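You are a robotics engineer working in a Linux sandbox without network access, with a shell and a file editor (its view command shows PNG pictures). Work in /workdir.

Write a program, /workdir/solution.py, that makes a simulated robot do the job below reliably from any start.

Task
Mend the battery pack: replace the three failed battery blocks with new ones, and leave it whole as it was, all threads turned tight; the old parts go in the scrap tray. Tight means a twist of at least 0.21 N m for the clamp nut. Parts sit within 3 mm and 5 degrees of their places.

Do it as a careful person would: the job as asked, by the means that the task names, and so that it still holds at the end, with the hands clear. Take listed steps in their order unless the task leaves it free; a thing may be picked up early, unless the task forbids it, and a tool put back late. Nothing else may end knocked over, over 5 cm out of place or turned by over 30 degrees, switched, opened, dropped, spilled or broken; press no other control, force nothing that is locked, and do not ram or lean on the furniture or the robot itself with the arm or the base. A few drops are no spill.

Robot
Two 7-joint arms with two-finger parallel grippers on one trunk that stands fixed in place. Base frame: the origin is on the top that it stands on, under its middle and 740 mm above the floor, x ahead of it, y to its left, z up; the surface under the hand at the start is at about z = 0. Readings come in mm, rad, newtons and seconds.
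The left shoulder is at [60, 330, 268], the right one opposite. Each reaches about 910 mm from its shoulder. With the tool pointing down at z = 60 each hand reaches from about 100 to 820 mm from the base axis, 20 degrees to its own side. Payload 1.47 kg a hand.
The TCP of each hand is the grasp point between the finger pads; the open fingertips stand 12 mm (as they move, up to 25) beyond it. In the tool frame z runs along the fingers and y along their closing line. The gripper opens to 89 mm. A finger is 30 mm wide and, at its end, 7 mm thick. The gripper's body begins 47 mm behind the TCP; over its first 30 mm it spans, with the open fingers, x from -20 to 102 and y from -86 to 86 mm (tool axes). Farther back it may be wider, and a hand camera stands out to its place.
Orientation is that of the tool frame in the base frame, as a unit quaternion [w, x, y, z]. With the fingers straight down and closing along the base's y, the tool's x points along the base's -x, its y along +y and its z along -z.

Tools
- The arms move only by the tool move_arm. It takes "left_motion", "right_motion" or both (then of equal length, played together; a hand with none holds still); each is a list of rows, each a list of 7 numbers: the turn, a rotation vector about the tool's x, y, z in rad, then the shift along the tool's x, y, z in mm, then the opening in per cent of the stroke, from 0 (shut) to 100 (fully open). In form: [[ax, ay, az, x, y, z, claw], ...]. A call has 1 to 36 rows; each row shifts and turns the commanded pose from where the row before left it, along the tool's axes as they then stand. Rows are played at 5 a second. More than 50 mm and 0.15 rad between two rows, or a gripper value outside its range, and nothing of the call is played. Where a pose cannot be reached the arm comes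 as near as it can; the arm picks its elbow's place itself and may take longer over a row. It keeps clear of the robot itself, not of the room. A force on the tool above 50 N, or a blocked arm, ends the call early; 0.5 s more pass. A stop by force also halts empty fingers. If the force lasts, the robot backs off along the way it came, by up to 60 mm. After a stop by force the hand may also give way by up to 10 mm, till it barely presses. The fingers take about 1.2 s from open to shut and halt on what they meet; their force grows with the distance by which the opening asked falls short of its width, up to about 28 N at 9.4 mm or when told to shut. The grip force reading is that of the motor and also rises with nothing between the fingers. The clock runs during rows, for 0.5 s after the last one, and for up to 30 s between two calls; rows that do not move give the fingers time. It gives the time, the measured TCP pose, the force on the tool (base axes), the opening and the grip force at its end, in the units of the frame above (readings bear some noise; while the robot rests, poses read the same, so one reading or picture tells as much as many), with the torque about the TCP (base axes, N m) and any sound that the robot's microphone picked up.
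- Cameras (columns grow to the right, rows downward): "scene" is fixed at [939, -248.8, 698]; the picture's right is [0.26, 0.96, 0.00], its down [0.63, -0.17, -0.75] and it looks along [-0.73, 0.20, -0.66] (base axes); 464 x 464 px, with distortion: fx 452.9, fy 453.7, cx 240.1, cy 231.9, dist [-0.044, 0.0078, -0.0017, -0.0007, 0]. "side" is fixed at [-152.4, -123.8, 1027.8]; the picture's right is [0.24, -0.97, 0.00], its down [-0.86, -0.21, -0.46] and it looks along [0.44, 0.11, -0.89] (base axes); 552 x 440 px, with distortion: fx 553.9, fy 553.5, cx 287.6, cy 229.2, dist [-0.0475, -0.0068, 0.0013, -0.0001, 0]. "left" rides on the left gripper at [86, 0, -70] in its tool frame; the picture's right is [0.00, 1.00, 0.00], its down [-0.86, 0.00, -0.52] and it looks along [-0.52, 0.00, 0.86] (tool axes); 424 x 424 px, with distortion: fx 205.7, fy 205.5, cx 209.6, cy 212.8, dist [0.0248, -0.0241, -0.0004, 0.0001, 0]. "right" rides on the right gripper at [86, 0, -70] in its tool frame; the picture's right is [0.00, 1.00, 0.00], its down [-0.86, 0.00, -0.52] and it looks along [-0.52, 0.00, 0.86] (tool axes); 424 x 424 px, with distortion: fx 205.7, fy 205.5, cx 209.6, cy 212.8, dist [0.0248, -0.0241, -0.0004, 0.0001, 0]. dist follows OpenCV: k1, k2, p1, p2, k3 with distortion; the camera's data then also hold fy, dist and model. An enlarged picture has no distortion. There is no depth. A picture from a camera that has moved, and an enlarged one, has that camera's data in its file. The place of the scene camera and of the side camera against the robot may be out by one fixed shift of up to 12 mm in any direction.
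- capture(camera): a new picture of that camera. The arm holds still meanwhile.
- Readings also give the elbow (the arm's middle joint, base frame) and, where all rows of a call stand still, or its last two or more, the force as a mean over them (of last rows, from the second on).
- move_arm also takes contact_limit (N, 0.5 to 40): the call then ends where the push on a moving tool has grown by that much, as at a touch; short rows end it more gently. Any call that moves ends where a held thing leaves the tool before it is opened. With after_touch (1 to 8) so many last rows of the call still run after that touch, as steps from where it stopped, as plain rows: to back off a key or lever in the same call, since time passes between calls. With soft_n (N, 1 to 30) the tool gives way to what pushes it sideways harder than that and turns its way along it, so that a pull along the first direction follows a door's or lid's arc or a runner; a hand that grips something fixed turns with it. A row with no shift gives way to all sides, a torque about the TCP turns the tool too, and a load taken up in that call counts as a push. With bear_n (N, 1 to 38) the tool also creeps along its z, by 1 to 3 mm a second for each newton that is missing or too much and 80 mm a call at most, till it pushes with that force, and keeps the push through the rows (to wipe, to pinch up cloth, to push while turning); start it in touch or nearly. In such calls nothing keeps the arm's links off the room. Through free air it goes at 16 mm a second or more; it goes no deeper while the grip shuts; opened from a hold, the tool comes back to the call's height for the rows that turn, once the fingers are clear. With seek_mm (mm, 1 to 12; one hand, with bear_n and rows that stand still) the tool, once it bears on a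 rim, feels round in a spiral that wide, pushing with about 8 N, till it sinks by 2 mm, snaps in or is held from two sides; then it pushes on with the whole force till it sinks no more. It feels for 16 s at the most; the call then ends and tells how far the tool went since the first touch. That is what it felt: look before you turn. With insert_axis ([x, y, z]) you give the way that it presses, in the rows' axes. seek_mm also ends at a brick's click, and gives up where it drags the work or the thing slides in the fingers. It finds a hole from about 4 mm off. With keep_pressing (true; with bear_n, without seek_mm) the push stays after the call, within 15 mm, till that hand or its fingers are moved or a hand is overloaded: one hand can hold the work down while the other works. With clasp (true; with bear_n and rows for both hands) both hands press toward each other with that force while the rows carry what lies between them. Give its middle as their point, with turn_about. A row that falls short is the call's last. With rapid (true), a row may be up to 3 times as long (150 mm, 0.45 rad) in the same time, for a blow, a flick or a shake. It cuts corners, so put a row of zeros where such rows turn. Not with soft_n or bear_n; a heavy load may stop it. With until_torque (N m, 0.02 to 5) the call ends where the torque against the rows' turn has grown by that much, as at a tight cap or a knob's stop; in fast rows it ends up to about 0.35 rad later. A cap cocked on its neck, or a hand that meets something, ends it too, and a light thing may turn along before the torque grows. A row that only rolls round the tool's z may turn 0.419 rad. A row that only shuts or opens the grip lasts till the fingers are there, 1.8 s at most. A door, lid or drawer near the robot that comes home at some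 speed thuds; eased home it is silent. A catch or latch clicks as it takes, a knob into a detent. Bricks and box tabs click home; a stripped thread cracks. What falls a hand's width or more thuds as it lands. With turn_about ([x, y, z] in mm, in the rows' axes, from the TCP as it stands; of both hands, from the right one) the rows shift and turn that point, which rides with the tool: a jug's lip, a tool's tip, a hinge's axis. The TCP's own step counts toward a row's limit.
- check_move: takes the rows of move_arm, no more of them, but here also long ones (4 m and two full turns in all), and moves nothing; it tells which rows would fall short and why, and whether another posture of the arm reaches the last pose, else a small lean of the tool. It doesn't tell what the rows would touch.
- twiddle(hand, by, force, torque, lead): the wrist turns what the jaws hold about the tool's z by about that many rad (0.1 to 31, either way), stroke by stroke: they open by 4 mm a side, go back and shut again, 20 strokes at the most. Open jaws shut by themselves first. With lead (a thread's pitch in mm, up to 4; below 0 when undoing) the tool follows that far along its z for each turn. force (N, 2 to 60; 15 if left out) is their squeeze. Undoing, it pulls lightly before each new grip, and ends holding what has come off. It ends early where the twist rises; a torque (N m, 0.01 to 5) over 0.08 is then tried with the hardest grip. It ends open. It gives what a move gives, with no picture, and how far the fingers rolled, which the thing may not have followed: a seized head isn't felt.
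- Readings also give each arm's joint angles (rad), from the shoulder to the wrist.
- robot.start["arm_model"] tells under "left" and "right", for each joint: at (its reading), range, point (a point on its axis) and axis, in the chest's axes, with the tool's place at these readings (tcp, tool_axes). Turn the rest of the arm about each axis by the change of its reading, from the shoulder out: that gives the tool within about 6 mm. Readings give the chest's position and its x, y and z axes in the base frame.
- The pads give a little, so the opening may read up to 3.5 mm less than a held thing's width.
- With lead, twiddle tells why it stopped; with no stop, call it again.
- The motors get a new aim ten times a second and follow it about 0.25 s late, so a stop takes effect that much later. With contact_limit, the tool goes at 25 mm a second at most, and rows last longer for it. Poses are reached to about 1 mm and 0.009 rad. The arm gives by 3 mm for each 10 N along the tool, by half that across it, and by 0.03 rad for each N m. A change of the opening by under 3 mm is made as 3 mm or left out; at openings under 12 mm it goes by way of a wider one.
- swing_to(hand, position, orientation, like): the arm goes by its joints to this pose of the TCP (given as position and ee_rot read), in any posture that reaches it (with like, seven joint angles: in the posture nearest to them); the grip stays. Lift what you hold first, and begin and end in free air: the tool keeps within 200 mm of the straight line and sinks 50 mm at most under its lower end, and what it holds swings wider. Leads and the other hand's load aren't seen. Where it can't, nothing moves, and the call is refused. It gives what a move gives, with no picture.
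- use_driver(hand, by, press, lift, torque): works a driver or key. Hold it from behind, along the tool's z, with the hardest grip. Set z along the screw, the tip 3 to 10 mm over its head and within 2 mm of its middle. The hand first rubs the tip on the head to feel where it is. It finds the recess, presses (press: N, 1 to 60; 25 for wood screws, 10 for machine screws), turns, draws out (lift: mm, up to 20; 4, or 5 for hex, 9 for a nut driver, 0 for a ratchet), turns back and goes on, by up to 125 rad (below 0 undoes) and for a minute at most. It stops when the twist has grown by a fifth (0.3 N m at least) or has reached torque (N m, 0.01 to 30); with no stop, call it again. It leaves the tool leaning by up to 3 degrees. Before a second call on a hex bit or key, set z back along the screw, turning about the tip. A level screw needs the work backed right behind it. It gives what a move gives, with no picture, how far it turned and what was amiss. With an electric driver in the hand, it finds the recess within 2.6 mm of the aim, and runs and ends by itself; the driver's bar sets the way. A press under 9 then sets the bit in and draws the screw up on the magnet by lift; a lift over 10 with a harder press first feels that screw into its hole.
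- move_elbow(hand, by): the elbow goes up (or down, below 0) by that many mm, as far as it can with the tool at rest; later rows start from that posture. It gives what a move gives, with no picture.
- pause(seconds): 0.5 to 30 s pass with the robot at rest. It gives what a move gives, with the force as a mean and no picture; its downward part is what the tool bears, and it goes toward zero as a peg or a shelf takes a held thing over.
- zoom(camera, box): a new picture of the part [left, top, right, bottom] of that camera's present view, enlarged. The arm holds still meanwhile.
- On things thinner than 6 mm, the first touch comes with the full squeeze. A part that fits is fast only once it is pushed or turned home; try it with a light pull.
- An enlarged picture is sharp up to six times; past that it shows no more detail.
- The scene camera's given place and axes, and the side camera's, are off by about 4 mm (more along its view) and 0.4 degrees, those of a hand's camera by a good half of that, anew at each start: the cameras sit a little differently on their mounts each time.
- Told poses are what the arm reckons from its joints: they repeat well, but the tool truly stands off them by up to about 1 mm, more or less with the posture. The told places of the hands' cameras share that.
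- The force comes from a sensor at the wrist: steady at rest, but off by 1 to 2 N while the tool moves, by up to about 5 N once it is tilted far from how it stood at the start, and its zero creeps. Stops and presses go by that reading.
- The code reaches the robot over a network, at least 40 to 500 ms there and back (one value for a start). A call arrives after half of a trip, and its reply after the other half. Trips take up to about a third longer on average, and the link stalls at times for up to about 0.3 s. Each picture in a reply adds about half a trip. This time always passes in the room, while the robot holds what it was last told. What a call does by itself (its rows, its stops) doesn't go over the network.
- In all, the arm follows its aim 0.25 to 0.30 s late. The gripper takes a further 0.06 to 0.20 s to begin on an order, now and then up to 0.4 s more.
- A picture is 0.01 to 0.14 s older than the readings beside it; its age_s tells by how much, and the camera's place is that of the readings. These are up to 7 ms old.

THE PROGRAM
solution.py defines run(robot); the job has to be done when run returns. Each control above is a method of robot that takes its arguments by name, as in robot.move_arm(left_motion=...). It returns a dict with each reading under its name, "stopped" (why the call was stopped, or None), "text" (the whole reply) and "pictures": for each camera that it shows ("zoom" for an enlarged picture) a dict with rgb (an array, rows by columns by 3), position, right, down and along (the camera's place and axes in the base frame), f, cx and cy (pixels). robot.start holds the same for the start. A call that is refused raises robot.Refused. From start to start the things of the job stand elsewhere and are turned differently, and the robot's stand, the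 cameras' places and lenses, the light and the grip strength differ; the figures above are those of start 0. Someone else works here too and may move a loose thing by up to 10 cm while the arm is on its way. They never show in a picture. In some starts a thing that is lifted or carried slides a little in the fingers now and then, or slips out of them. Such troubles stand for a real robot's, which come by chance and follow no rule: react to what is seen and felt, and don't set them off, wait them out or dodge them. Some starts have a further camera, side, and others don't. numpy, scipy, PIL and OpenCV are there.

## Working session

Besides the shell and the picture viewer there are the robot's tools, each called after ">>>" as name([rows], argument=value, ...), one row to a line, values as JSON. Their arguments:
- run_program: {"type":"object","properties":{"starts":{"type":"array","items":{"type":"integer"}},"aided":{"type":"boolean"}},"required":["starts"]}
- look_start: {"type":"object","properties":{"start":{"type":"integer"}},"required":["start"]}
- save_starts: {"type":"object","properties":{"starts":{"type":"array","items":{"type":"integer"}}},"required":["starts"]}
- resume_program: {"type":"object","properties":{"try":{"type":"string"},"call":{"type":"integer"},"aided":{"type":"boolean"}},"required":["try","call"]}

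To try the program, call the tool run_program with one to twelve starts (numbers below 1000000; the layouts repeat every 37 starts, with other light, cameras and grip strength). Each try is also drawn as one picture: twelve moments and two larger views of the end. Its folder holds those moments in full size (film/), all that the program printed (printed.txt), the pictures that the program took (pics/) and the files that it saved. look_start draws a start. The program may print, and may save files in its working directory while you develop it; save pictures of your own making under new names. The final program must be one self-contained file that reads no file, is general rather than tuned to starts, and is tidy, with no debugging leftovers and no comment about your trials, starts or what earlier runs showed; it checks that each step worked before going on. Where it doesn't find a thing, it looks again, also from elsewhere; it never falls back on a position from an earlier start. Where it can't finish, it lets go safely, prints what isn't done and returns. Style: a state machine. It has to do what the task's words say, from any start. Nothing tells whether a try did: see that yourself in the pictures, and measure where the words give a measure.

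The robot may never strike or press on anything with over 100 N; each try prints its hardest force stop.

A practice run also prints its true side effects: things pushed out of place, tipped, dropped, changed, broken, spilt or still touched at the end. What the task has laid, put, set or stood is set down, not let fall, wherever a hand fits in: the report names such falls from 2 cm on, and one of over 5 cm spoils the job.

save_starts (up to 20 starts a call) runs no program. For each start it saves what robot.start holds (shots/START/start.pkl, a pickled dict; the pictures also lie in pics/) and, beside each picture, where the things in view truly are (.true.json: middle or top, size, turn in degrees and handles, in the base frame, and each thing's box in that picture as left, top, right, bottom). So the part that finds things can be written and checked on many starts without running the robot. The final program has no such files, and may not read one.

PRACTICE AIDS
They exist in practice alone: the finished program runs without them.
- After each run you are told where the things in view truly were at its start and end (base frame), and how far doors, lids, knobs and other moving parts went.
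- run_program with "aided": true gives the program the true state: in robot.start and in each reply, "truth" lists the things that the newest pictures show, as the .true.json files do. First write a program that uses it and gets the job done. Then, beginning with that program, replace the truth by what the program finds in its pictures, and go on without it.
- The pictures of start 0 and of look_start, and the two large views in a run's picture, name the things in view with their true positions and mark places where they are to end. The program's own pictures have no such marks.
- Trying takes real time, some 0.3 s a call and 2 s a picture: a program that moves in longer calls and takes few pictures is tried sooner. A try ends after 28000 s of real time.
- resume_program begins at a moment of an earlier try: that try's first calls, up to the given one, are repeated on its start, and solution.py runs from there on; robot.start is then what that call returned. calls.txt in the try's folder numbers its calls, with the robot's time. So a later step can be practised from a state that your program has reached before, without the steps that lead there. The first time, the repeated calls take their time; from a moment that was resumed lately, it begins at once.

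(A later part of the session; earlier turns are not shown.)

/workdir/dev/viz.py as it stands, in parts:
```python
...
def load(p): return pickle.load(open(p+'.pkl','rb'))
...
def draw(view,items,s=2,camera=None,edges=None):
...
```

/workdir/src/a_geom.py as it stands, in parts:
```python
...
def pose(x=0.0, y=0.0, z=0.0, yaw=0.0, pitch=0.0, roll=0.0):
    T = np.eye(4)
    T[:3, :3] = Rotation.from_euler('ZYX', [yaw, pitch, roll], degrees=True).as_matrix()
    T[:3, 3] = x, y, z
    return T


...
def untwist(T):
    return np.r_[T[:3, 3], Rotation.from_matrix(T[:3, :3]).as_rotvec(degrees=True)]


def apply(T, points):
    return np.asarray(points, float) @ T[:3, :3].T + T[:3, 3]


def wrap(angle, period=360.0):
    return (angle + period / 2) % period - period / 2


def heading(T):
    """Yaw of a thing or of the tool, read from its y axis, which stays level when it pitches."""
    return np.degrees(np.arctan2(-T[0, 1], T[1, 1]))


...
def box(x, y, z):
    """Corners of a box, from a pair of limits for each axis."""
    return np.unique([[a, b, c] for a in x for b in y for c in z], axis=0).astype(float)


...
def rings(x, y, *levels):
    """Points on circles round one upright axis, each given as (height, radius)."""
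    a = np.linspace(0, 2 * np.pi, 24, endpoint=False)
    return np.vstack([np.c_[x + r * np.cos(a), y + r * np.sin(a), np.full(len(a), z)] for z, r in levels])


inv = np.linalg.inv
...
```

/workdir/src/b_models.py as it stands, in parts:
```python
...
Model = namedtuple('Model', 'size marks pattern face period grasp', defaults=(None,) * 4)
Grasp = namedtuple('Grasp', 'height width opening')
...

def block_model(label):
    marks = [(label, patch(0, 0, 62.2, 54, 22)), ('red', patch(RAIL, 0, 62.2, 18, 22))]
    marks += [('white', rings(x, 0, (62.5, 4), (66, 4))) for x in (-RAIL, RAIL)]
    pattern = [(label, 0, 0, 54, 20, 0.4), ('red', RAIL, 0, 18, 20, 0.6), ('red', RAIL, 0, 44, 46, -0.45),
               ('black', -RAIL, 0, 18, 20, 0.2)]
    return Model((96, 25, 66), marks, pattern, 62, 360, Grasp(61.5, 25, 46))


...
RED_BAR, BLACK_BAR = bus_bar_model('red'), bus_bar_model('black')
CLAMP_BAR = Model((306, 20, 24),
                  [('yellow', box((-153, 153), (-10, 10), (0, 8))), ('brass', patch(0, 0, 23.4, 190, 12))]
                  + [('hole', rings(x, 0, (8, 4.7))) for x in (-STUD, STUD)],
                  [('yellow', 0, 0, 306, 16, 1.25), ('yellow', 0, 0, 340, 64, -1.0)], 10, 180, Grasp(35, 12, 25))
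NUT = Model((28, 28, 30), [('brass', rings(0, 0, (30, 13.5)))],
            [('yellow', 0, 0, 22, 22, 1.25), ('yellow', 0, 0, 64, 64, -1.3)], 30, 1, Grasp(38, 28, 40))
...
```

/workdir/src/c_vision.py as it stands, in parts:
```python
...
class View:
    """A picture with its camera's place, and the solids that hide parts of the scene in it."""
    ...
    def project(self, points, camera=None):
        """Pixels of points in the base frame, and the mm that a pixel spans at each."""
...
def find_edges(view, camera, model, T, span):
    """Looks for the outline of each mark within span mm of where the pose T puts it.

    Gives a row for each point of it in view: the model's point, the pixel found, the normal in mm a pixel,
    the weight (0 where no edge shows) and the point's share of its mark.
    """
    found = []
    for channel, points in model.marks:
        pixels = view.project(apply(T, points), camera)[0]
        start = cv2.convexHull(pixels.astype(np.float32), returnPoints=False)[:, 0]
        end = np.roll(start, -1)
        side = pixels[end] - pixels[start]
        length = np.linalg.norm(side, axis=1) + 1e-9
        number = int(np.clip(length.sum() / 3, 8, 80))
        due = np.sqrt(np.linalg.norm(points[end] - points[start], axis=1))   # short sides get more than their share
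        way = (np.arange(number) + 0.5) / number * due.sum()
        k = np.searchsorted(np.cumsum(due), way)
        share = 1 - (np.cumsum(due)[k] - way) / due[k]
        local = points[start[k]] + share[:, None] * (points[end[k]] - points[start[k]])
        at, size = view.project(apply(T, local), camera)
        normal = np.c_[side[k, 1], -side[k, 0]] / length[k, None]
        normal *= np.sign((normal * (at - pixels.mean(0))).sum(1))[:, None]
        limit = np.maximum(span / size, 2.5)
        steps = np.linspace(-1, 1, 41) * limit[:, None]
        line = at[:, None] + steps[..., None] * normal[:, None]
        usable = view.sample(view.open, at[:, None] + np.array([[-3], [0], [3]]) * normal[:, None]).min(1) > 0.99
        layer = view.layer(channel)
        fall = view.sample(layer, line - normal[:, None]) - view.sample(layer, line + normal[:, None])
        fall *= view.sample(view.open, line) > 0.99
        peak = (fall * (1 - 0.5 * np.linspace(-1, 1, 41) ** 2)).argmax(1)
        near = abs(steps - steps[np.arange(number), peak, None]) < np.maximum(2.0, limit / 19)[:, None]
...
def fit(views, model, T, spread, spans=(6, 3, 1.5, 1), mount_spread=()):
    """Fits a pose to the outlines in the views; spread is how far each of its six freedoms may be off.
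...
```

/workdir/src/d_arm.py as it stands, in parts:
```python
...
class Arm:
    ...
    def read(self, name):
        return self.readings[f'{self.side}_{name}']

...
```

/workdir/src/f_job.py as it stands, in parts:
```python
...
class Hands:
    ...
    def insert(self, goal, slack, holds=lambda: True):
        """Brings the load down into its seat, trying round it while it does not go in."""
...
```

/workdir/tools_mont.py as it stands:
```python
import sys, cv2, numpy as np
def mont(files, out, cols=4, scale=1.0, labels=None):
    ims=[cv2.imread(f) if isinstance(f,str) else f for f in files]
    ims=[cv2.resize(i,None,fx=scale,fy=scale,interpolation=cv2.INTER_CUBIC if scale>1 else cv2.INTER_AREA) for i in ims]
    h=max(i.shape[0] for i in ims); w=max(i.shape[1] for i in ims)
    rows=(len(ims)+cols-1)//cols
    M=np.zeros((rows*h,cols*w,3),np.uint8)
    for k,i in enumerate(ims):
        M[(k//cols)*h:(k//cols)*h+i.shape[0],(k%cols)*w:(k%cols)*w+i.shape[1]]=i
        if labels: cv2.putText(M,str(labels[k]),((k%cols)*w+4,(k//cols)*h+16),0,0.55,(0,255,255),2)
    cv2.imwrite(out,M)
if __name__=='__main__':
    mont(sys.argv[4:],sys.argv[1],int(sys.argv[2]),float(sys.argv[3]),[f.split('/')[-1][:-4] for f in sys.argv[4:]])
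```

```bash
cd /workdir; sed -n '7,400p' runs/014_start0/log.txt | cut -c1-200 | sed 's/the force on the tool//' | head -215
```

```text
=== calibrate left call 4 t 4
5 17.0 r travel/fly n15  p[330.1, -499.4, 378.7] y-92.3 j-95 F[ 0.   0.1 -0.3] T0.0 w88.8
6 19.7 l travel/fly n9  p[309.4, -17.3, 290.9] y-9.5 j-134 F[-0.2  0.1  0. ] T0.01 w88.8
8 21.9 l travel/fly n5  p[309.9, -76.9, 210.9] y-13.4 j-135 F[0.1 0.  0.1] T0.01 w88.8
10 25.7 l travel/fly n12  p[309.7, -15.6, 199.8] y75.7 j-50 F[ 0.2 -0.2  0. ] T0.01 w88.8
12 29.5 l travel/fly n13  p[309.5, 43.6, 209.9] y170.9 j41 F[ 0.6  0.  -0.3] T0.01 w88.8
14 33.2 l travel/fly n12  p[309.3, -15.3, 199.5] y-104.1 j129 F[ 0.  -0.1 -0.2] T0.02 w88.8
   DETECT v5 PACK [(0.97, 313, -13, 0)]
   FIT calibrate v5 PACK q0.81 d[ 1.09  1.02  0.    0.    0.   -0.47] err[-0.91 -1.98  0.  ] dyaw-0.5 tilt0 mount[-0.43 -1.07  4.67  0.02 -0.02 -0.02]
   FIT calibrate v5 PACK q0.83 d[ 0.24  2.14 -0.   -0.05  0.03  0.39] err[-0.61  0.24 -0.  ] dyaw-0.1 tilt0 mount[-0.44 -1.67 -1.54 -0.23  0.35 -0.15]
=== calibrate right call 15 t 33
16 41.6 l travel/fly n18  p[330.3, 499.3, 380.4] y-27.9 j140 F[ 0.3  0.  -0.1] T0.0 w88.8
17 46.1 r travel/fly n18  p[314.4, -9.6, 289.9] y6.5 j-133 F[-0.2  0.1  0.3] T0.0 w88.8
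19 48.2 r travel/fly n4  p[314.9, 50.7, 210.2] y11.3 j-135 F[0.  0.4 0.4] T0.0 w88.8
21 51.9 r travel/fly n12  p[314.7, -10.1, 198.8] y-78.6 j-49 F[ 0.1  0.  -0.1] T0.0 w88.8
23 55.8 r travel/fly n13  p[314.6, -69.5, 209.2] y-174.2 j40 F[-0.4  0.   0.1] T0.0 w88.8
25 59.6 r travel/fly n12  p[314.4, -9.2, 199.4] y101.6 j128 F[-0.2  0.   0.2] T0.01 w88.8
   DETECT v10 PACK [(0.97, 314, -13, 0)]
   FIT calibrate v10 PACK q0.74 d[ 0.41  0.84  0.   -0.    0.   -0.25] err[-0.25 -1.99  0.  ] dyaw-0.3 tilt0 mount[-0.29 -0.18 -0.2  -0.05  0.02  0.01]
   FIT calibrate v10 PACK q0.91 d[ 0.33  1.41  0.   -0.04 -0.04  0.16] err[ 0.04 -0.53 -0.  ] dyaw-0.1 tilt0 mount[ 0.78  0.3   0.76  0.16  0.06 -0.17]
=== undo_nut clamp nut call 26 t 60
27 67.8 r travel/fly n17  p[329.4, -499.1, 380.1] y27.8 j136 F[-0.1 -0.3 -0.2] T0.0 w88.8
28 check every row is in reach
29 72.9 l travel/fly n16  p[314.0, 130.6, 122.2] y-90.0 j129 F[ 0.1  0.1 -0.1] T0.0 w40.4
   FIT sight v15 NUT q0.61 d[ 0.61  0.1   0.01 -0.    0.    0.  ] err[ 0.16  0.27 -0.49] dyaw0.0 tilt0 
31 77.1 l stroke/spin n14  p[314.8, 130.6, 113.6] y-4.1 j-125 F[-0.2 -0.5  0. ] T0.01 w40.4
32 78.5 l grip/set_fingers n1  p[314.8, 131.1, 113.5] y-3.9 j-125 F[-0.1  1.2 -0. ] T0.01 w27.6
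33 82.0 l stroke/spin n12  p[315.3, 130.8, 114.6] y-93.6 j125 F[ 1.9  2.8 -0.1] T-0.02 w27.6
34 83.4 l stroke/set_fingers n1  p[315.0, 130.3, 114.8] y-93.8 j125 F[ 0.5  0.8 -0.6] T0.0 w37.6
35 86.8 l stroke/spin n13  p[315.2, 129.9, 115.7] y-4.1 j-126 F[-0.2 -0.1 -0.1] T0.01 w37.6
36 88.3 l grip/set_fingers n1  p[315.6, 131.1, 115.1] y-3.8 j-126 F[0.2 1.8 0.5] T0.01 w27.6
37 91.5 l stroke/spin n12  p[315.2, 130.3, 116.3] y-93.1 j125 F[ 0.2 -0.6 -0.4] T0.02 w27.6
38 93.0 l stroke/set_fingers n1  p[315.2, 130.3, 116.2] y-93.2 j125 F[ 0.  -0.  -0.3] T0.02 w37.6
39 96.5 l stroke/spin n13  p[315.1, 130.1, 116.4] y-3.9 j-125 F[0.4 0.  0.1] T0.02 w37.6
40 97.9 l grip/set_fingers n1  p[315.0, 130.9, 116.0] y-3.6 j-125 F[0.4 1.4 0.2] T0.0 w27.6
41 102.0 l stroke/spin n12  p[315.2, 130.7, 116.8] y-93.3 j125 F[ 1.5  2.3 -0.2] T0.03 w27.6
42 104.2 l stroke/set_fingers n1  p[314.6, 130.8, 117.0] y-93.3 j125 F[ 0.3  0.2 -0.6] T0.01 w37.6
43 107.7 l stroke/spin n13  p[314.9, 129.9, 116.9] y-4.0 j-126 F[ 0.2 -0.2 -0.2] T0.02 w37.6
44 109.2 l grip/set_fingers n1  p[314.8, 130.9, 116.8] y-3.9 j-126 F[0.2 1.8 0.4] T0.01 w27.6
45 112.4 l stroke/spin n12  p[315.3, 130.9, 118.0] y-92.8 j126 F[ 1.8  3.3 -0.1] T-0.03 w27.6
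46 113.8 l stroke/set_fingers n1  p[315.1, 130.1, 118.9] y-93.2 j125 F[ 0.6  0.8 -0.4] T0.0 w37.6
47 117.2 l stroke/spin n13  p[314.0, 130.5, 118.0] y-3.9 j-125 F[ 0.   0.  -0.3] T0.02 w37.6
48 118.8 l grip/set_fingers n1  p[314.1, 131.1, 118.1] y-3.6 j-125 F[0.3 1.5 0.2] T0.02 w27.6
49 122.1 l stroke/spin n12  p[315.2, 131.6, 119.2] y-92.9 j125 F[2.7 3.2 0.2] T0.0 w27.6
50 123.9 l stroke/set_fingers n1  p[315.3, 131.6, 119.2] y-92.8 j125 F[ 0.1  0.2 -0.1] T0.01 w37.2
51 127.3 l stroke/spin n13  p[314.0, 130.3, 119.4] y-3.6 j-126 F[ 0.1 -0.1 -0.2] T0.02 w37.2
52 129.0 l grip/set_fingers n1  p[314.0, 130.8, 119.3] y-3.3 j-126 F[0.4 1.5 0. ] T0.01 w27.6
53 132.2 l stroke/spin n12  p[315.4, 131.2, 120.2] y-92.3 j125 F[1.  3.2 0.7] T-0.02 w27.6
54 133.6 l on_thread/feel n4 [5] p[315.3, 131.2, 120.2] y-92.1 j125 F[1.4 2.8 0.8] T-0.02 w27.6 stopped in row 3 (left hand):  changed by as much as was asked; the commanded pose 
55 134.7 l undo_nut/on_thread n1  p[315.3, 131.2, 120.2] y-91.9 j126 F[1.8 6.1 3.5] T0.03 w27.6
56 136.6 l stroke/set_fingers n1  p[315.3, 131.2, 120.1] y-91.8 j126 F[ 0.2 -0.1 -0.2] T0.01 w37.2
57 140.0 l stroke/spin n13  p[314.5, 129.0, 119.0] y-3.7 j-126 F[ 0.  -0.5  0. ] T0.02 w37.2
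58 141.5 l grip/set_fingers n1  p[314.3, 131.0, 118.6] y-3.4 j-126 F[0.3 4.1 1.3] T0.01 w27.6
59 144.9 l stroke/spin n12  p[315.0, 131.0, 119.7] y-91.8 j126 F[1.8 6.5 0.7] T-0.01 w27.6
60 146.6 l on_thread/feel n4 [5] p[315.0, 131.0, 119.7] y-91.6 j126 F[0.7 4.4 0.7] T0.04 w27.6 stopped in row 3 (left hand):  changed by as much as was asked; the commanded pose n
61 147.6 l undo_nut/on_thread n1  p[315.0, 131.1, 119.7] y-92.1 j125 F[2.7 9.4 1.7] T0.0 w27.2
62 149.2 l stroke/set_fingers n1  p[315.0, 131.0, 119.7] y-91.9 j125 F[ 0.2  0.3 -0.4] T0.02 w37.2
63 152.7 l stroke/spin n13  p[314.1, 128.8, 120.1] y-3.2 j-127 F[ 0.1  0.  -0.2] T0.03 w37.2
64 154.3 l grip/set_fingers n1  p[314.5, 130.9, 120.2] y-2.7 j-127 F[0.2 4.6 1.4] T0.03 w27.2
65 157.5 l stroke/spin n12  p[315.1, 130.7, 121.1] y-91.1 j126 F[1.2 6.  1.1] T0.02 w27.2
66 159.2 l on_thread/feel n4 [5] p[314.5, 128.3, 126.6] y-91.5 j126 F[ 0.   0.  -0.9] T0.01 w27.2
   FIT measure_load v16 NUT q0.53 d[ 1.29 -0.09  2.04  0.   -0.2  -0.  ] err[0.7  2.04 1.03] dyaw0.0 tilt1 
   FIT measure_load v16 NUT q0.07 d[-1.84 -0.01 -1.51  0.   -0.7  -0.  ] err[ 0.87  5.3  -7.52] dyaw0.0 tilt1 
   FIT measure_load v16 NUT q0.08 d[-0.39  0.02 -0.49 -0.   -0.08  0.  ] err[  0.86   3.69 -11.5 ] dyaw0.0 tilt1 
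   FIT measure_load v16 NUT q0.09 d[ 0.52 -0.04  0.61  0.    0.12 -0.  ] err[  0.78   2.72 -15.4 ] dyaw0.0 tilt1 
   HELD [ 1.05 -0.08 36.56  0.41  0.36  0.  ] change [ 1.29 -0.09  2.04  0.   -0.2  -0.  ]
68 160.9 l undo_nut/rise n2  p[314.5, 128.7, 142.3] y-91.5 j126 F[ 0.  -0.1 -1.5] T0.01 w27.2
69 check every row is in reach
70 169.0 l travel/fly n34  p[177.8, -49.9, 117.4] y-0.6 j-106 F[-0.1 -0.2 -0.9] T0.03 w27.2
71 170.0 l lower/fly n1  p[181.1, -51.0, 117.4] y-0.1 j-106 F[ 0.2 -0.3 -1.2] T0.02 w27.2
72 174.5 l lower/feel n11 [4] p[181.1, -49.7, 37.3] y0.0 j-109 F[-0.2  0.4  0.5] T0.02 w27.2 stopped in row 11 (left hand):  changed by as much as was asked; the commanded pose no
73 175.9 l let_go/set_fingers n1  p[181.1, -49.7, 37.3] y0.0 j-109 F[-0.   0.  -0.2] T0.03 w40.0
74 177.9 l set_down/rise n6  p[180.6, -49.4, 105.0] y-0.1 j-106 F[ 0.4 -0.1 -0.1] T0.02 w40.0
   FIT sight v17 NUT q0.89 d[ 0.62  0.08 -0.   -0.    0.   -1.2 ] err[ 0.04  0.67 -0.  ] dyaw0.0 tilt0 
=== undo_nut clamp nut call 75 t 178
76 184.4 l travel/fly n25  p[330.5, 500.8, 378.9] y104.6 j-74 F[ 0.3 -0.4 -0.4] T0.03 w40.0
77 check every row is in reach
78 188.9 r travel/fly n16  p[314.2, -150.3, 122.0] y90.2 j124 F[0.1 0.2 0.5] T0.0 w40.4
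   FIT sight v18 NUT q0.58 d[ 0.2   0.15  0.03  0.    0.   -0.  ] err[ 0.05 -0.43 -0.47] dyaw0.0 tilt0 
80 191.6 r stroke/spin n3  p[314.6, -151.2, 113.2] y68.8 j143 F[-0.1  0.2  0.5] T0.0 w40.4
81 193.2 r grip/set_fingers n1  p[314.5, -151.1, 113.2] y68.9 j143 F[-0.1  0.   0.6] T0.02 w27.6
82 196.7 r stroke/spin n13  p[314.1, -150.3, 114.2] y-2.6 j-122 F[0.9 4.1 0. ] T0.04 w27.6
83 197.9 r stroke/set_fingers n1  p[313.5, -151.3, 114.2] y-2.6 j-123 F[0.4 0.8 0.2] T0.01 w37.2
84 201.5 r stroke/spin n13  p[314.5, -151.4, 114.0] y89.4 j124 F[-0.1 -0.2  0.5] T0.01 w37.2
85 202.9 r grip/set_fingers n1  p[314.7, -151.4, 114.1] y89.6 j124 F[ 0.5 -0.1  0.5] T-0.01 w27.2
86 206.2 r stroke/spin n12  p[314.0, -150.3, 115.3] y-0.9 j-123 F[ 0.8  6.3 -0.4] T0.05 w27.2
87 208.3 r stroke/set_fingers n1  p[313.9, -150.3, 115.2] y-0.8 j-123 F[0.2 0.2 0.4] T0.01 w37.2
88 211.7 r stroke/spin n13  p[314.0, -151.5, 115.2] y90.2 j123 F[ 0.2 -0.1  0.6] T0.02 w37.2
89 213.4 r grip/set_fingers n1  p[314.4, -151.5, 115.3] y90.4 j122 F[ 1.2 -0.2  0.3] T-0.01 w27.2
90 216.7 r stroke/spin n12  p[313.9, -150.6, 116.3] y-1.9 j-123 F[0.3 3.2 0.5] T-0.01 w27.2
91 217.9 r stroke/set_fingers n1  p[314.9, -151.0, 116.9] y-2.4 j-122 F[-0.1  0.8 -0. ] T0.0 w36.8
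92 221.3 r stroke/spin n13  p[314.5, -151.3, 116.6] y90.0 j123 F[ 0.1 -0.1  0.6] T0.01 w36.8
93 223.0 r grip/set_fingers n1  p[314.9, -151.2, 116.7] y90.3 j123 F[ 1.1 -0.1  0.3] T0.01 w26.8
94 226.2 r stroke/spin n12  p[314.0, -150.5, 117.7] y-1.3 j-123 F[-0.6  5.6  0.1] T0.04 w26.8
95 228.1 r stroke/set_fingers n1  p[313.9, -150.5, 117.6] y-1.0 j-123 F[0.2 0.3 0.3] T0.01 w36.8
96 231.5 r stroke/spin n13  p[314.4, -151.3, 117.3] y89.5 j124 F[ 0.1 -0.1  0.4] T0.01 w36.8
97 233.3 r grip/set_fingers n1  p[314.7, -151.4, 117.4] y89.8 j124 F[ 0.8 -0.1  0.3] T0.02 w27.2
98 236.6 r stroke/spin n12  p[313.8, -150.6, 118.5] y-1.4 j-123 F[0.2 3.2 0.1] T-0.01 w27.2
99 238.4 r stroke/set_fingers n1  p[313.8, -150.6, 118.5] y-1.1 j-124 F[ 0.4 -0.   0.2] T0.01 w36.8
100 241.8 r stroke/spin n13  p[314.0, -151.3, 119.1] y89.6 j123 F[ 0.5 -0.1  0.3] T0.01 w36.8
101 243.3 r grip/set_fingers n1  p[314.6, -151.3, 119.5] y89.8 j123 F[ 1.3 -0.2  0.1] T0.01 w27.2
102 246.6 r stroke/spin n12  p[314.1, -150.6, 120.4] y-2.1 j-123 F[-1.1  3.3  0.7] T-0.01 w27.2
103 248.0 r on_thread/feel n4 [5] p[314.1, -150.6, 120.4] y-2.2 j-122 F[0.6 0.4 0.4] T0.03 w27.2 stopped in row 3 (right hand):  changed by as much as was asked; the commanded pos
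104 249.0 r undo_nut/on_thread n1  p[314.2, -150.6, 120.4] y-2.6 j-122 F[-3.3  0.1  4. ] T0.03 w27.2
105 250.8 r stroke/set_fingers n1  p[314.1, -150.6, 120.4] y-2.7 j-122 F[0.2 0.  0.1] T0.01 w37.2
106 254.3 r stroke/spin n13  p[315.1, -151.2, 118.5] y90.1 j123 F[ 0.5 -0.1  0.2] T0.01 w37.2
107 255.9 r grip/set_fingers n1  p[314.7, -151.2, 118.6] y90.4 j122 F[-1.  -0.   0.6] T0.04 w27.6
108 259.3 r stroke/spin n12  p[314.1, -150.4, 119.3] y-2.2 j-123 F[-1.9  1.4  0.1] T-0.01 w27.2
109 260.8 r on_thread/feel n4 [5] p[314.1, -150.4, 119.3] y-1.7 j-123 F[-3.1  0.9  0.6] T-0.01 w27.2 stopped in row 3 (right hand):  changed by as much as was asked; the commanded
110 261.8 r undo_nut/on_thread n1  p[314.0, -150.5, 119.3] y-1.9 j-123 F[-5.   2.1  1.3] T0.0 w27.2
111 263.7 r stroke/set_fingers n1  p[314.1, -150.5, 119.3] y-1.9 j-123 F[ 0.  0. -0.] T0.01 w37.2
112 267.1 r stroke/spin n13  p[316.1, -150.9, 119.1] y89.5 j123 F[-0.1  0.   0.3] T0.01 w37.2
113 268.7 r grip/set_fingers n1  p[314.6, -150.9, 119.2] y89.8 j123 F[-2.4  0.1  1.3] T0.01 w27.6
114 272.1 r stroke/spin n12  p[314.4, -151.0, 120.6] y-2.3 j-123 F[-3.3  0.7  0.1] T0.01 w27.6
115 273.7 r on_thread/feel n4 [5] p[315.9, -151.3, 127.2] y-2.7 j-123 F[ 0.1 -0.3 -0.6] T0.0 w27.6
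   FIT measure_load v19 NUT q0.62 d[ 0.77 -0.07  1.27  0.    0.01 -0.  ] err[-1.21 -0.05  0.3 ] dyaw0.0 tilt1 
   FIT measure_load v19 NUT q0.06 d[-0.95  0.02 -0.76 -0.   -0.36  0.  ] err[-3.02  0.12 -6.73] dyaw0.0 tilt1 
   FIT measure_load v19 NUT q0.11 d[ 0.41 -0.    0.32  0.    0.16 -0.  ] err[ -1.53   0.03 -10.65] dyaw0.0 tilt1 
   FIT measure_load v19 NUT q0.15 d[-1.25 -0.05 -1.29  0.   -0.28 -0.  ] err[ -3.3    0.07 -17.26] dyaw0.0 tilt1 
   HELD [ 0.41 -0.06 36.9   0.47  0.45  0.  ] change [ 0.77 -0.07  1.27  0.    0.01 -0.  ]
117 275.4 r undo_nut/rise n2  p[315.9, -151.2, 143.1] y-2.7 j-122 F[ 0.2 -0.2 -0.8] T0.01 w27.6
118 check every row is in reach
119 284.6 r travel/fly n36  p[391.3, -229.4, 142.5] y58.7 j138 F[ 0.3  0.2 -0.7] T0.01 w27.6
120 292.7 r travel/fly n36  p[466.0, -307.4, 141.9] y35.4 j147 F[ 0.1 -0.2 -0.2] T0.0 w27.6
121 297.9 r travel/fly n22  p[509.9, -352.9, 115.0] y29.7 j145 F[ 0.2 -0.4 -0.4] T0.01 w27.6
122 299.0 r lower/fly n1  p[510.0, -350.4, 115.7] y29.7 j145 F[ 0.  -0.1 -0.1] T0.01 w27.6
123 303.3 r lower/feel n11 [4] p[510.3, -350.6, 36.7] y29.8 j144 F[-0.6 -0.1  1.1] T0.02 w27.6 stopped in row 11 (right hand):  changed by as much as was asked; the commanded pose
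124 304.5 r let_go/set_fingers n1  p[510.3, -350.7, 36.6] y29.8 j144 F[-0.2 -0.1  0.6] T0.01 w40.0
125 306.6 r set_down/rise n6  p[509.8, -350.6, 104.5] y30.0 j145 F[-0.1 -0.2  0.3] T0.0 w40.0
   FIT sight v20 NUT q0.91 d[ 0.42 -0.23 -0.    0.    0.   -2.1 ] err[-0.55 -0.54 -0.  ] dyaw0.0 tilt0 
=== lift_bar clamp bar call 126 t 307
127 check every row is in reach
128 310.6 r travel/fly n11  p[312.5, -11.1, 131.1] y90.2 j140 F[ 0.  -0.4  0.7] T0.02 w25.2
   FIT sight v21 CLAMP_BAR q0.61 d[ 0.29 -0.17  0.01 -0.   -0.   -0.06] err[ 0.25 -0.29  0.01] dyaw-0.2 tilt0 
130 312.1 r close_in/fly n1  p[316.1, -11.0, 130.7] y89.9 j140 F[-0.2  0.   0.4] T0.01 w25.2
131 314.1 r close_in/feel n4 [6] p[315.0, -10.5, 102.4] y90.0 j141 F[-0.3 -0.1  0.7] T0.01 w25.2
   FIT sight v22 CLAMP_BAR q0.46 d[ 0.2   0.19 -0.02  0.    0.    0.08] err[ 0.06 -0.09 -0.01] dyaw-0.1 tilt0 
133 316.3 r grip/set_fingers n1  p[315.1, -10.4, 102.8] y90.0 j141 F[-0.1 -0.2  0.8] T0.0 w12.0
   FIT measure_load v23 CLAMP_BAR q0.39 d[ 0.13 -0.15  0.29  0.   -0.21  0.1 ] err[ 0.25 -0.01  0.28] dyaw0.1 tilt0 
   FIT measure_load v23 CLAMP_BAR q0.43 d[-0.32 -0.15  1.    0.   -0.41  0.18] err[ 0.25 -0.49 -4.01] dyaw0.2 tilt0 
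   FIT measure_load v23 CLAMP_BAR q0.16 d[-0.91  0.02  0.48 -0.   -0.47 -0.01] err[ 0.08 -1.1  -9.53] dyaw-0.0 tilt0 
   FIT measure_load v23 CLAMP_BAR q0.10 d[-1.56  0.14  0.41 -0.   -0.07 -0.07] err[ -0.04  -1.67 -14.6 ] dyaw-0.1 tilt0 
!!! TROUBLE lift_bar the clamp bar sits askew in the fingers
=== recover clamp bar call 134 t 316
135 318.2 r recover/rise n3  p[315.0, -10.2, 135.2] y90.0 j140 F[ 0.2 -0.3 -0.6] T0.01 w12.0
136 check every row is in reach
137 323.0 r travel/fly n17  p[329.0, -530.6, 113.4] y0.1 j150 F[-0.1 -0.4 -0.3] T0.01 w12.0
138 324.0 r lower/fly n1  p[329.0, -530.2, 113.5] y0.1 j149 F[-0.1 -0.2 -0.4] T0.01 w12.0
139 328.4 r lower/feel n11 [4] p[328.9, -530.1, 34.7] y0.2 j143 F[ 0.  -0.3 -0.4] T0.01 w12.0 stopped in row 11 (right hand):  changed by as much as was asked; the commanded pose 
140 329.9 r let_go/set_fingers n1  p[329.4, -529.1, 34.7] y-0.3 j144 F[ 0.  -0.2  0.5] T0.01 w25.2
141 331.9 r set_down/rise n6  p[329.0, -529.8, 105.5] y-0.3 j150 F[ 0.  -0.1  0.5] T0.01 w25.2
   FIT sight v24 CLAMP_BAR q0.75 d[-2.02 -0.04 -0.   -0.    0.   -0.4 ] err[-1.77 -0.08 -0.  ] dyaw-0.2 tilt0 
=== lift_bar red bus bar call 142 t 332
143 check every row is in reach
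144 336.7 r travel/fly n15  p[356.4, -9.6, 132.3] y89.7 j138 F[-0.3 -0.1  0.5] T0.01 w25.2
   FIT sight v25 RED_BAR q0.88 d[ 0.22 -0.23 -0.14  0.    0.   -0.09] err[ 0.31 -0.43 -0.14] dyaw-0.2 tilt0 
146 338.2 r close_in/fly n1  p[353.5, -11.1, 132.2] y89.6 j138 F[ 0.1 -0.2  0.7] T0.01 w25.2
147 340.3 r close_in/feel n4 [6] p[353.4, -10.5, 100.3] y89.6 j140 F[-0.1 -0.1  0.9] T0.01 w25.2
   FIT sight v26 RED_BAR q0.86 d[ 0.15  0.06 -0.14 -0.    0.    0.04] err[ 0.25 -0.27 -0.28] dyaw-0.1 tilt0 
149 342.4 r grip/set_fingers n1  p[352.6, -10.7, 100.2] y90.2 j139 F[-1.6 -0.2  1.2] T0.01 w16.0
   FIT measure_load v27 RED_BAR q0.92 d[-0.17 -0.42  0.82  0.01  0.39 -0.23] err[ 0.1  -0.36  0.54] dyaw-0.1 tilt0 
   FIT measure_load v27 RED_BAR q0.83 d[-0.04 -0.42  4.74  0.01 -0.06 -0.23] err[ 0.1  -0.33 -0.54] dyaw-0.1 tilt0 
   FIT measure_load v27 RED_BAR q0.35 d[-0.1  -0.08  0.64  0.    0.53  0.04] err[-0.24 -0.26 -9.64] dyaw0.2 tilt0 
   FIT measure_load v27 RED_BAR q0.23 d[-0.64 -0.07 -1.07  0.    2.75  0.06] err[ -0.25  -0.34 -16.37] dyaw0.2 tilt0 
   HELD [-0.18 -0.42 27.66 -0.17  0.55  0.23] change [-0.17 -0.42  0.82  0.01  0.39 -0.23]
151 344.6 r g/lift_bar n4  p[353.7, -10.6, 116.0] y90.2 j138 F[ 0.1  0.2 -0.4] T0.0 w16.0 heard: pop
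152 345.6 r lift_bar/rise n1  p[353.0, -11.0, 128.3] y90.2 j138 F[ 0.1  0.1 -0.4] T0.01 w16.0
153 check every row is in reach
154 349.8 r travel/fly n15  p[374.7, -575.7, 108.1] y0.1 j143 F[ 0.1 -0.3 -0.5] T0.01 w16.0
155 350.8 r lower/fly n1  p[375.1, -573.9, 107.0] y0.2 j143 F[-0.1  0.  -0.3] T0.0 w16.0
156 355.3 r lower/feel n11 [4] p[375.6, -574.9, 27.9] y0.1 j136 F[0.4 0.  1.2] T0.0 w16.0 stopped in row 11 (right hand):  changed by as much as was asked; the commanded pose now 
157 356.7 r let_go/set_fingers n1  p[374.5, -574.7, 28.0] y0.1 j135 F[-0.  -0.   0.7] T0.01 w26.4
158 359.0 r set_down/rise n7  p[373.9, -574.1, 104.9] y0.1 j143 F[-0.1 -0.1  0.4] T0.02 w26.4
   FIT sight v28 RED_BAR q0.71 d[-0.32  0.22  0.    0.    0.    0.06] err[-0.37 -0.21  0.  ] dyaw-0.1 tilt0 
=== lift_bar black bus bar call 159 t 359
160 check every row is in reach
161 364.6 r travel/fly n16  p[274.8, -11.6, 133.3] y90.1 j143 F[ 0.  -0.2  0.7] T0.01 w26.4
   FIT sight v29 BLACK_BAR q0.78 d[-0.18 -0.36 -0.15  0.    0.   -0.11] err[ 0.45 -0.7  -0.15] dyaw-0.2 tilt0 
163 367.0 r close_in/fly n1  p[277.1, -9.4, 133.5] y89.7 j143 F[-0.2  0.1  0.5] T0.01 w26.4
164 369.1 r close_in/feel n5 [6] p[276.5, -9.7, 100.4] y89.6 j144 F[-0.2  0.2  0.5] T0.02 w26.4
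   FIT sight v30 BLACK_BAR q0.80 d[ 0.13 -0.01  0.01  0.   -0.    0.09] err[ 0.46 -0.57 -0.14] dyaw-0.1 tilt0 
166 371.0 r grip/set_fingers n1  p[276.8, -9.8, 100.6] y89.7 j144 F[ 0.8 -0.1  0.6] T0.05 w16.0
   FIT measure_load v31 BLACK_BAR q0.88 d[-0.01 -0.69  0.42  0.01  0.14  0.19] err[ 0.41 -0.56  0.29] dyaw-0.1 tilt0 
   FIT measure_load v31 BLACK_BAR q0.15 d[-0.26 -0.6   0.29  0.01  0.2   0.29] err[ 0.32 -0.79 -4.85] dyaw-0.0 tilt0 
   FIT measure_load v31 BLACK_BAR q0.10 d[-0.7  -0.47  0.28  0.01  0.13  0.4 ] err[ 0.18 -1.24 -9.86] dyaw0.1 tilt0 
   FIT measure_load v31 BLACK_BAR q0.13 d[ 0.94 -0.45  0.26  0.01  0.3   0.39] err[  0.17   0.43 -14.88] dyaw0.1 tilt0 
   HELD [ 0.78 -0.69 28.31  0.15  0.14 -0.19] change [-0.01 -0.69  0.42  0.01  0.14  0.19]
168 373.1 r g/lift_bar n4  p[276.9, -9.8, 116.3] y89.6 j144 F[ 0.1 -0.2 -0.5] T0.0 w16.0 heard: pop
169 374.2 r lift_bar/rise n1  p[277.1, -9.7, 129.0] y89.6 j143 F[-0.1  0.1 -0.5] T0.0 w16.0
!!! TROUBLE lift_bar there is no room for the black bus bar
=== recover black bus bar call 169 t 374
!!! TROUBLE recover there is no room for the black bus bar
=== recover black bus bar call 169 t 374
!!! TROUBLE recover there is no room for the black bus bar
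!!! TROUBLE recover there is no room for the black bus bar
```

```bash
cd /workdir; cat > dev/fv.py <<'E'
"""offline: reload views / fits of a run"""
import sys,pickle,glob
sys.path.insert(0,'/workdir'); sys.path.insert(0,'/workdir/dev')
from viz import *
def view(run,n):
    d=pickle.load(open(f'/workdir/runs/{run}/v/{n:03d}.pkl','rb')); p=dict(d['pic']); p['rgb']=cv2.imdecode(p['png'],1)
    v=View(p,d['mount'],d['cover']); v.d=d; return v
def fits(run): return pickle.load(open(f'/workdir/runs/{run}/fits.pkl','rb'))
def show(v,model,T,s=2,span=1):
    im=draw(v,[],s); e=find_edges(v,v.camera,model,T,span)
    px=v.project(apply(T,e[:,:3]))[0]; size=np.linalg.norm(e[:,5:7],axis=1); miss=((px-e[:,3:5])*e[:,5:7]).sum(1)
    ok=(e[:,7]>0)&(abs(miss)<0.5+0.6*size)
    for p,o in zip(px,ok): cv2.circle(im,tuple((((p+0.5)*s-0.5)*16).astype(int)),20,(255,255,0) if o else (255,0,255),-1,cv2.LINE_AA,4)
    return im
if __name__=='__main__':
    ims=[];lab=[]
    for a in sys.argv[3:]:
        run,ns=a.split(':')
        for n in map(int,ns.split(',')):
            v=view(run,n); F=[f for f in fits(run) if f['views']==[n]]
            if F:
                f=F[0]; ims.append(show(v,globals()[f['model']],f['result'],float(sys.argv[2]))); lab.append(f"{run} v{n} q{f['q']:.2f}")
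            else: ims.append(draw(v,[],float(sys.argv[2]))); lab.append(f'{run} v{n}')
    mont(ims,'/workdir/tmp/m.png',int(sys.argv[1]),1,lab)
E
grep -E "FIT|DETECT|TROUBLE|===" runs/014_start3/log.txt | grep -v "q0\.[01]" | cut -c1-170 | sed -n '4,32p'; python dev/fv.py 3 1.35 014_start0:21,22,23,15,16 014_start3:21; grep -o "stopped in row.*" runs/010_start1/log.txt | head -1 | cut -c1-400
```

```text
   DETECT v3 NEW_BLOCK [(0.93, 482, 30, -60), (0.93, 448, 388, -73), (0.91, 180, 338, -42), (0.77, 428, 375, -42), (0.73, 468, 15, -29), (0.57, 468, -20, 25)]
=== calibrate left call 4 t 6
   DETECT v5 PACK [(0.97, 358, -12, 0)]
   FIT calibrate v5 PACK q0.79 d[ 2.12  0.18 -0.   -0.   -0.   -0.  ] err[-4.88 -1.82 -0.  ] dyaw-0.0 tilt0 mount[-0.12 -0.42 -3.06  0.06 -0.01 -0.  ]
   FIT calibrate v5 PACK q0.91 d[ 4.33  2.14 -0.   -0.07  0.01  0.17] err[-0.53  0.42 -0.  ] dyaw0.2 tilt0 mount[ 0.25  2.61  1.05 -0.22  0.31 -0.03]
=== calibrate right call 15 t 31
   DETECT v10 PACK [(0.97, 361, -10, 0)]
   FIT calibrate v10 PACK q0.74 d[ 0.72  0.74  0.   -0.    0.   -0.07] err[-2.83  1.06  0.  ] dyaw-0.1 tilt0 mount[-0.26 -0.46  0.97  0.   -0.01 -0.  ]
   FIT calibrate v10 PACK q0.89 d[ 3.23 -0.87 -0.   -0.03 -0.02  0.24] err[ 0.38  0.24 -0.  ] dyaw0.2 tilt0 mount[-1.04  2.59  1.51  0.07 -0.14 -0.13]
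=== undo_nut clamp nut call 26 t 54
   FIT sight v15 NUT q0.60 d[ 0.54 -0.15  0.05 -0.    0.    0.  ] err[-0.43  0.17 -0.45] dyaw0.0 tilt0 
   FIT measure_load v16 NUT q0.66 d[-1.14  0.31 -0.18 -0.01 -0.95 -0.  ] err[-0.69 -0.28 -0.92] dyaw0.0 tilt0 
   FIT measure_load v16 NUT q0.60 d[ 0.79  0.2   3.13 -0.01 -1.43 -0.  ] err[-0.47 -2.07 -2.61] dyaw0.0 tilt0 
   FIT measure_load v16 NUT q0.20 d[ 3.12  0.09  2.64 -0.    1.25 -0.  ] err[ 0.   -5.06 -8.1 ] dyaw0.0 tilt0 
   FIT sight v17 NUT q0.91 d[-2.31  0.39 -0.   -0.    0.    0.15] err[-0.74  0.68 -0.  ] dyaw0.0 tilt0 
=== undo_nut clamp nut call 75 t 156
   FIT sight v18 NUT q0.50 d[-0.89  0.01  0.01  0.   -0.   -0.  ] err[-0.08  0.2  -0.49] dyaw0.0 tilt0 
   FIT measure_load v19 NUT q0.51 d[-1.57  0.24  0.23 -0.01 -1.72 -0.  ] err[-0.29  0.7  -1.2 ] dyaw0.0 tilt2 
   FIT measure_load v19 NUT q0.29 d[ 0.48 -0.03  3.05 -0.   -1.59 -0.  ] err[ 1.8   0.92 -3.37] dyaw0.0 tilt2 
   FIT measure_load v19 NUT q0.23 d[ 2.72  0.15  2.34 -0.01  1.09 -0.  ] err[ 4.63  1.79 -9.08] dyaw0.0 tilt2 
   FIT sight v20 NUT q0.89 d[-0.57  0.21 -0.   -0.    0.   -0.6 ] err[-0.2   0.57 -0.  ] dyaw0.0 tilt0 
=== lift_bar clamp bar call 128 t 258
   FIT sight v21 CLAMP_BAR q0.25 d[-0.23  0.05 -0.01 -0.   -0.    0.05] err[ 0.35 -0.04 -0.01] dyaw0.2 tilt0 
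   DETECT v22 CLAMP_BAR [(0.8, 363, -17, 90), (0.47, 378, 130, 83), (0.32, 345, 130, 100), (0.28, 380, -150, 97), (0.25, 345, -150, 79), (0.21, 393, 120, 74)]
!!! TROUBLE lift_bar the clamp bar is not where it was
=== recover clamp bar call 133 t 264
=== survey  call 133 t 264
   DETECT v23 CLAMP_BAR [(0.63, 395, -15, 90), (0.54, 412, -18, 90), (0.43, 632, -115, 90), (0.32, 650, -45, 74), (0.29, 615, -15, 100), (0.24, 378, 142, 107)]
   DETECT v23 CLAMP_BAR [(0.35, 400, -12, 90), (0.29, 335, -10, 90), (0.18, 592, -58, 88), (0.18, 418, -18, 95), (0.18, 225, -68, 90), (0.17, 350, 128, 86)]
stopped in row 9 (left hand): the force on the tool changed by as much as was asked; the commanded pose now lies on the row's line, as far along as the tool got"]
```

View /workdir/tmp/m.png

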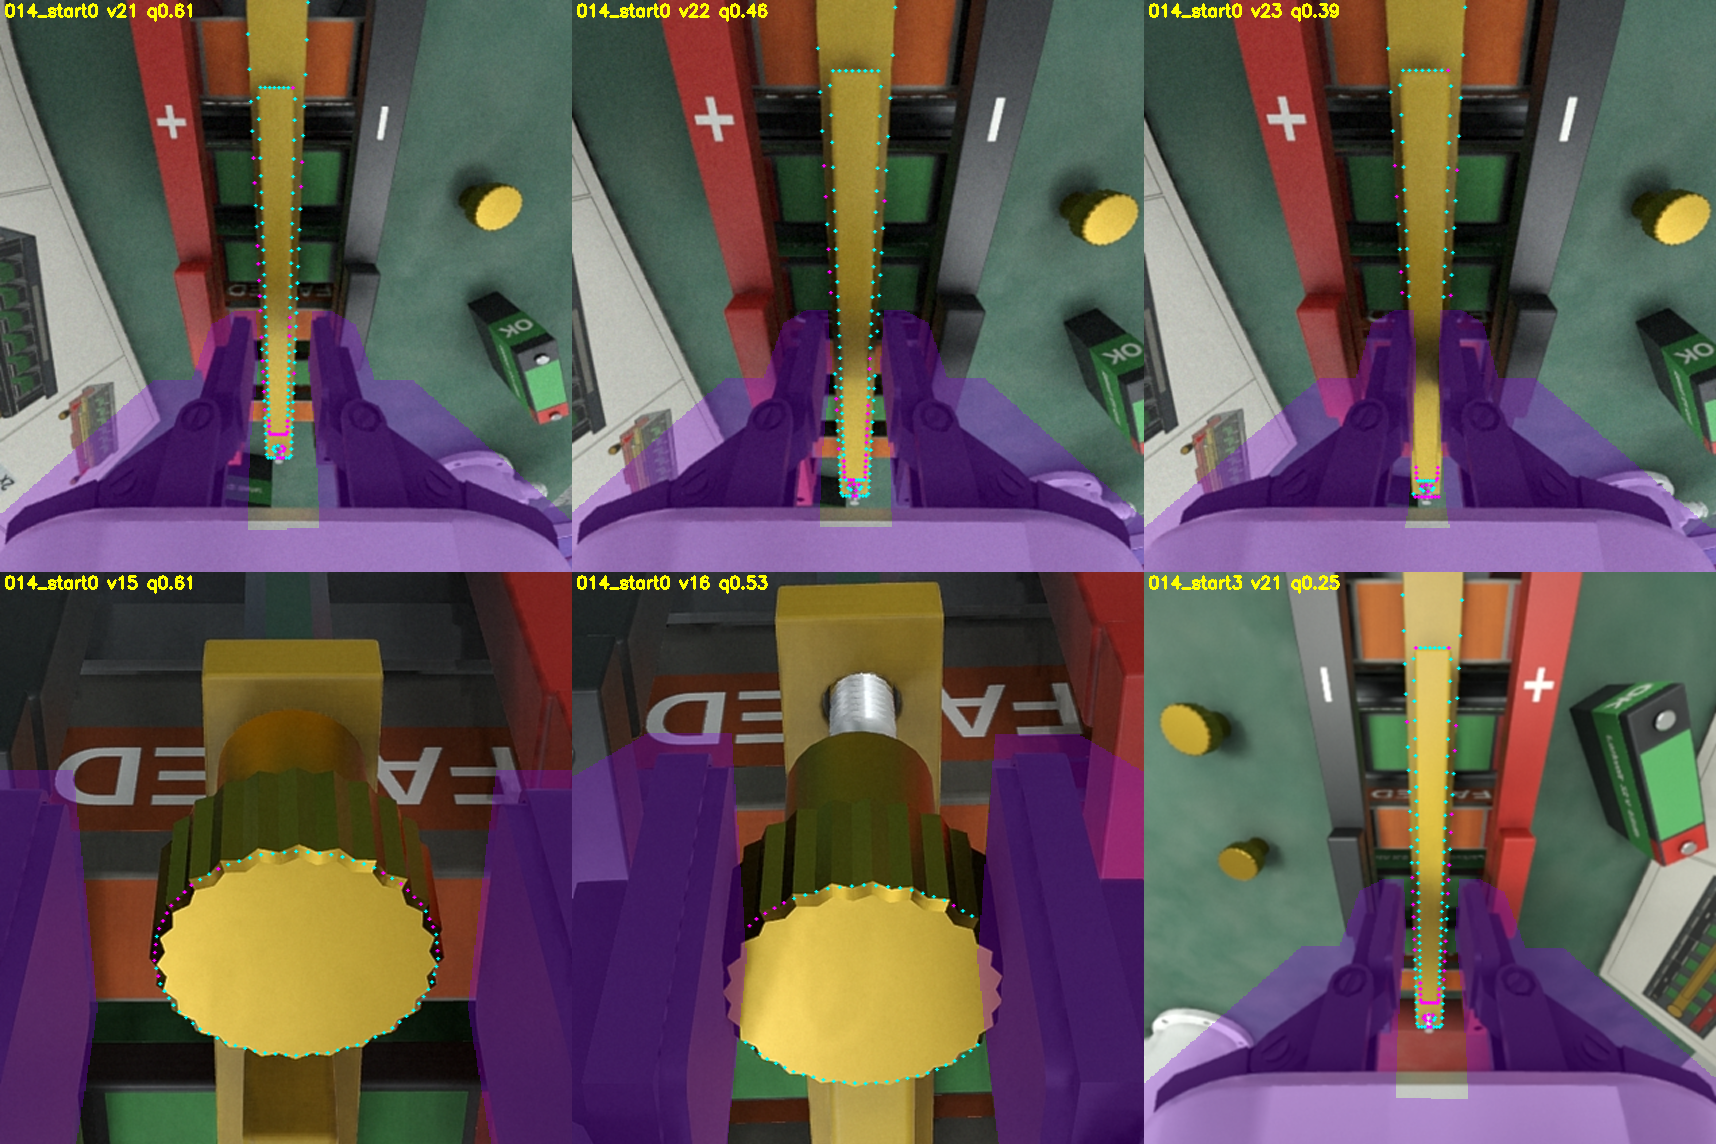

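```bash
cd /workdir; python - <<'E'
p='src/c_vision.py'; s=open(p).read()
s=s.replace('''        start = cv2.convexHull(pixels.astype(np.float32), returnPoints=False)[:, 0]
        end = np.roll(start, -1)
''','''        start = cv2.convexHull(pixels.astype(np.float32), returnPoints=False)[:, 0]
        start, end = (start, np.roll(start, -1)) if len(points) > 2 else np.array([[0], [1]])
''')
s=s.replace('''        normal *= np.sign((normal * (at - pixels.mean(0))).sum(1))[:, None]
''','')
open(p,'w').write(s)
p='src/b_models.py'; s=open(p).read()
a=s.index("CLAMP_BAR = Model"); b=s.index("NUT = Model")
s=s[:a]+'''CLAMP_BAR = Model((306, 20, 24),
                  [('yellow', box((-153, 153), (-10, 10), (0, 8))), ('brass', cross_edge(-95, 24, 5)),
                   ('yellow', cross_edge(153, 8, 8)), ('yellow', cross_edge(-153, 8, 8))],
                  [('yellow', 0, 0, 306, 16, 1.25), ('yellow', 0, 0, 340, 64, -1.0)], 10, 180, Grasp(35, 12, 25))
'''+s[b:]
s=s.replace('''def block_model(label):''','''def cross_edge(x, z, half):
    """A single edge across a part, bright toward its middle."""
    return np.array([[x, np.sign(x) * half, z], [x, -np.sign(x) * half, z]], float)


def block_model(label):''')
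open(p,'w').write(s)
E
cat > dev/t3.py <<'E'
import sys; sys.path.insert(0,'/workdir/dev')
from fv import *
for run in ('014_start0','014_start3'):
    for f in fits(run):
        if f['model']=='CLAMP_BAR':
            v=view(run,f['views'][0]); T=f['prior']
            if abs(wrap(heading(T)-heading(v.d['tool'])))>90: T=T@pose(yaw=180)
            r=fit([v],CLAMP_BAR,T,f['spread'],*f['args']); o=fit([v],CLAMP_BAR,T@pose(20),f['spread'],*f['args'])
            print(run,f['views'],f['who'],'q %.2f (shifted %.2f)'%(r[2],o[2]),untwist(inv(T)@r[0]))
for R,z in ((13.5,30),(13.2,30),(13,30),(12.8,30)):
    M=NUT._replace(marks=[('brass',rings(0,0,(z,R)))]); out=[]
    for run in ('014_start0','014_start3'):
        for f in fits(run):
            if f['model']=='NUT' and f['who']=='sight':
                v=view(run,f['views'][0]); r=fit([v],M,f['result'],(5,5,5,.01,.01,.01)); out.append((r[0][2,3]-f['prior'][2,3],r[2]))
    print(R,z,np.array(out).T)
E
python dev/t3.py
```

```text
014_start0 [21] sight q 0.68 (shifted 0.00) [ 0.36 -0.17 -0.02  0.    0.   -0.04]
014_start0 [22] sight q 0.72 (shifted 0.00) [ 0.28  0.08 -0.02 -0.    0.   -0.02]
014_start0 [23] measure_load q 0.61 (shifted 0.00) [ 0.04 -0.11 -0.23 -0.    0.23  0.09]
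014_start0 [23] measure_load q 0.37 (shifted 0.33) [-0.78  0.02 -0.57  0.    1.05 -0.02]
014_start0 [23] measure_load q 0.37 (shifted 0.33) [-0.88  0.06  0.53 -0.   -0.45 -0.05]
014_start0 [23] measure_load q 0.04 (shifted 0.20) [-1.05  0.02  1.51  0.   -2.04 -0.02]
014_start0 [24] sight q 0.47 (shifted 0.00) [ 0.12 -0.1  -0.    0.    0.   -0.38]
014_start3 [21] sight q 0.62 (shifted 0.00) [ 0.37 -0.12 -0.12 -0.    0.    0.01]
13.5 30 [[-2.34 -0.76 -3.09 -0.6   0.51 -0.53 -3.08 -1.46]
 [ 0.7   0.89  0.79  0.91  0.52  0.91  0.72  0.87]]
13.2 30 [[-0.61  1.93 -1.28  2.12  2.14  2.38 -1.27  1.34]
 [ 0.7   0.91  0.79  0.94  0.65  0.91  0.72  0.92]]
13 30 [[ 0.54  3.8  -0.07  3.96  3.03  4.3  -0.04  3.15]
 [ 0.7   0.94  0.79  0.94  0.7   0.91  0.73  0.91]]
12.8 30 [[1.7  5.64 1.16 5.81 2.81 6.25 1.19 5.07]
 [0.7  0.94 0.79 0.94 0.71 0.94 0.73 0.94]]
```

```bash
cd /workdir; sed -i 's/rings(0, 0, (30, 13.5))/rings(0, 0, (30, 13.2))/' src/b_models.py; cat > dev/t3.py <<'E'
import sys; sys.path.insert(0,'/workdir/dev')
from fv import *
ims=[]
for run,n in (('014_start0',24),('014_start0',23),('014_start3',21)):
    f=[f for f in fits(run) if f['views']==[n]][0]
    v=view(run,n); T=f['result']
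    for m in CLAMP_BAR.marks[1:]:
        e=find_edges(v,v.camera,CLAMP_BAR._replace(marks=[m]),T,1.5)
        if len(e):
            px=v.project(apply(T,e[:,:3]))[0]; print(n,m[0],m[1][0],'w',e[:,7],'miss',((px-e[:,3:5])*e[:,5:7]).sum(1))
    im=show(v,CLAMP_BAR,T,4); ims+= [im[0:500,600:1100], im[1150:1650,600:1100]]
mont(ims,'tmp/m.png',3)
E
python dev/t3.py
```

```text
24 brass [-95.  -5.  24.] w [0. 0. 0. 0. 0. 0. 0. 0.] miss [1.48 1.45 1.44 1.45 1.45 1.45 1.45 1.42]
24 yellow [153.   8.   8.] w [1.86 1.86 1.86 1.86 1.86 1.86 1.86 1.86] miss [ 0.08  0.03 -0.    0.    0.    0.13  0.23  0.22]
23 brass [-95.  -5.  24.] w [2.45 2.98 3.31 3.67 3.54 3.3  3.27 2.8  2.02 1.67] miss [0.32 0.12 0.06 0.08 0.03 0.09 0.07 0.18 0.17 0.63]
23 yellow [153.   8.   8.] w [2.22 2.22 1.2  0.   0.   0.   1.97 2.22] miss [ 1.66  1.71  1.75  1.35 -2.31  1.67  1.66  1.53]
21 brass [-95.  -5.  24.] w [0. 0. 0. 0. 0. 0. 0. 0.] miss [-1.92 -1.83 -1.87 -1.95 -2.05 -2.01 -1.93 -1.9 ]
21 yellow [-153.   -8.    8.] w [2.06 2.06 0.98 0.   0.   0.   1.73 2.06] miss [ 0.32  0.38  0.38 -0.02 -1.81  0.57  0.47  0.45]
```

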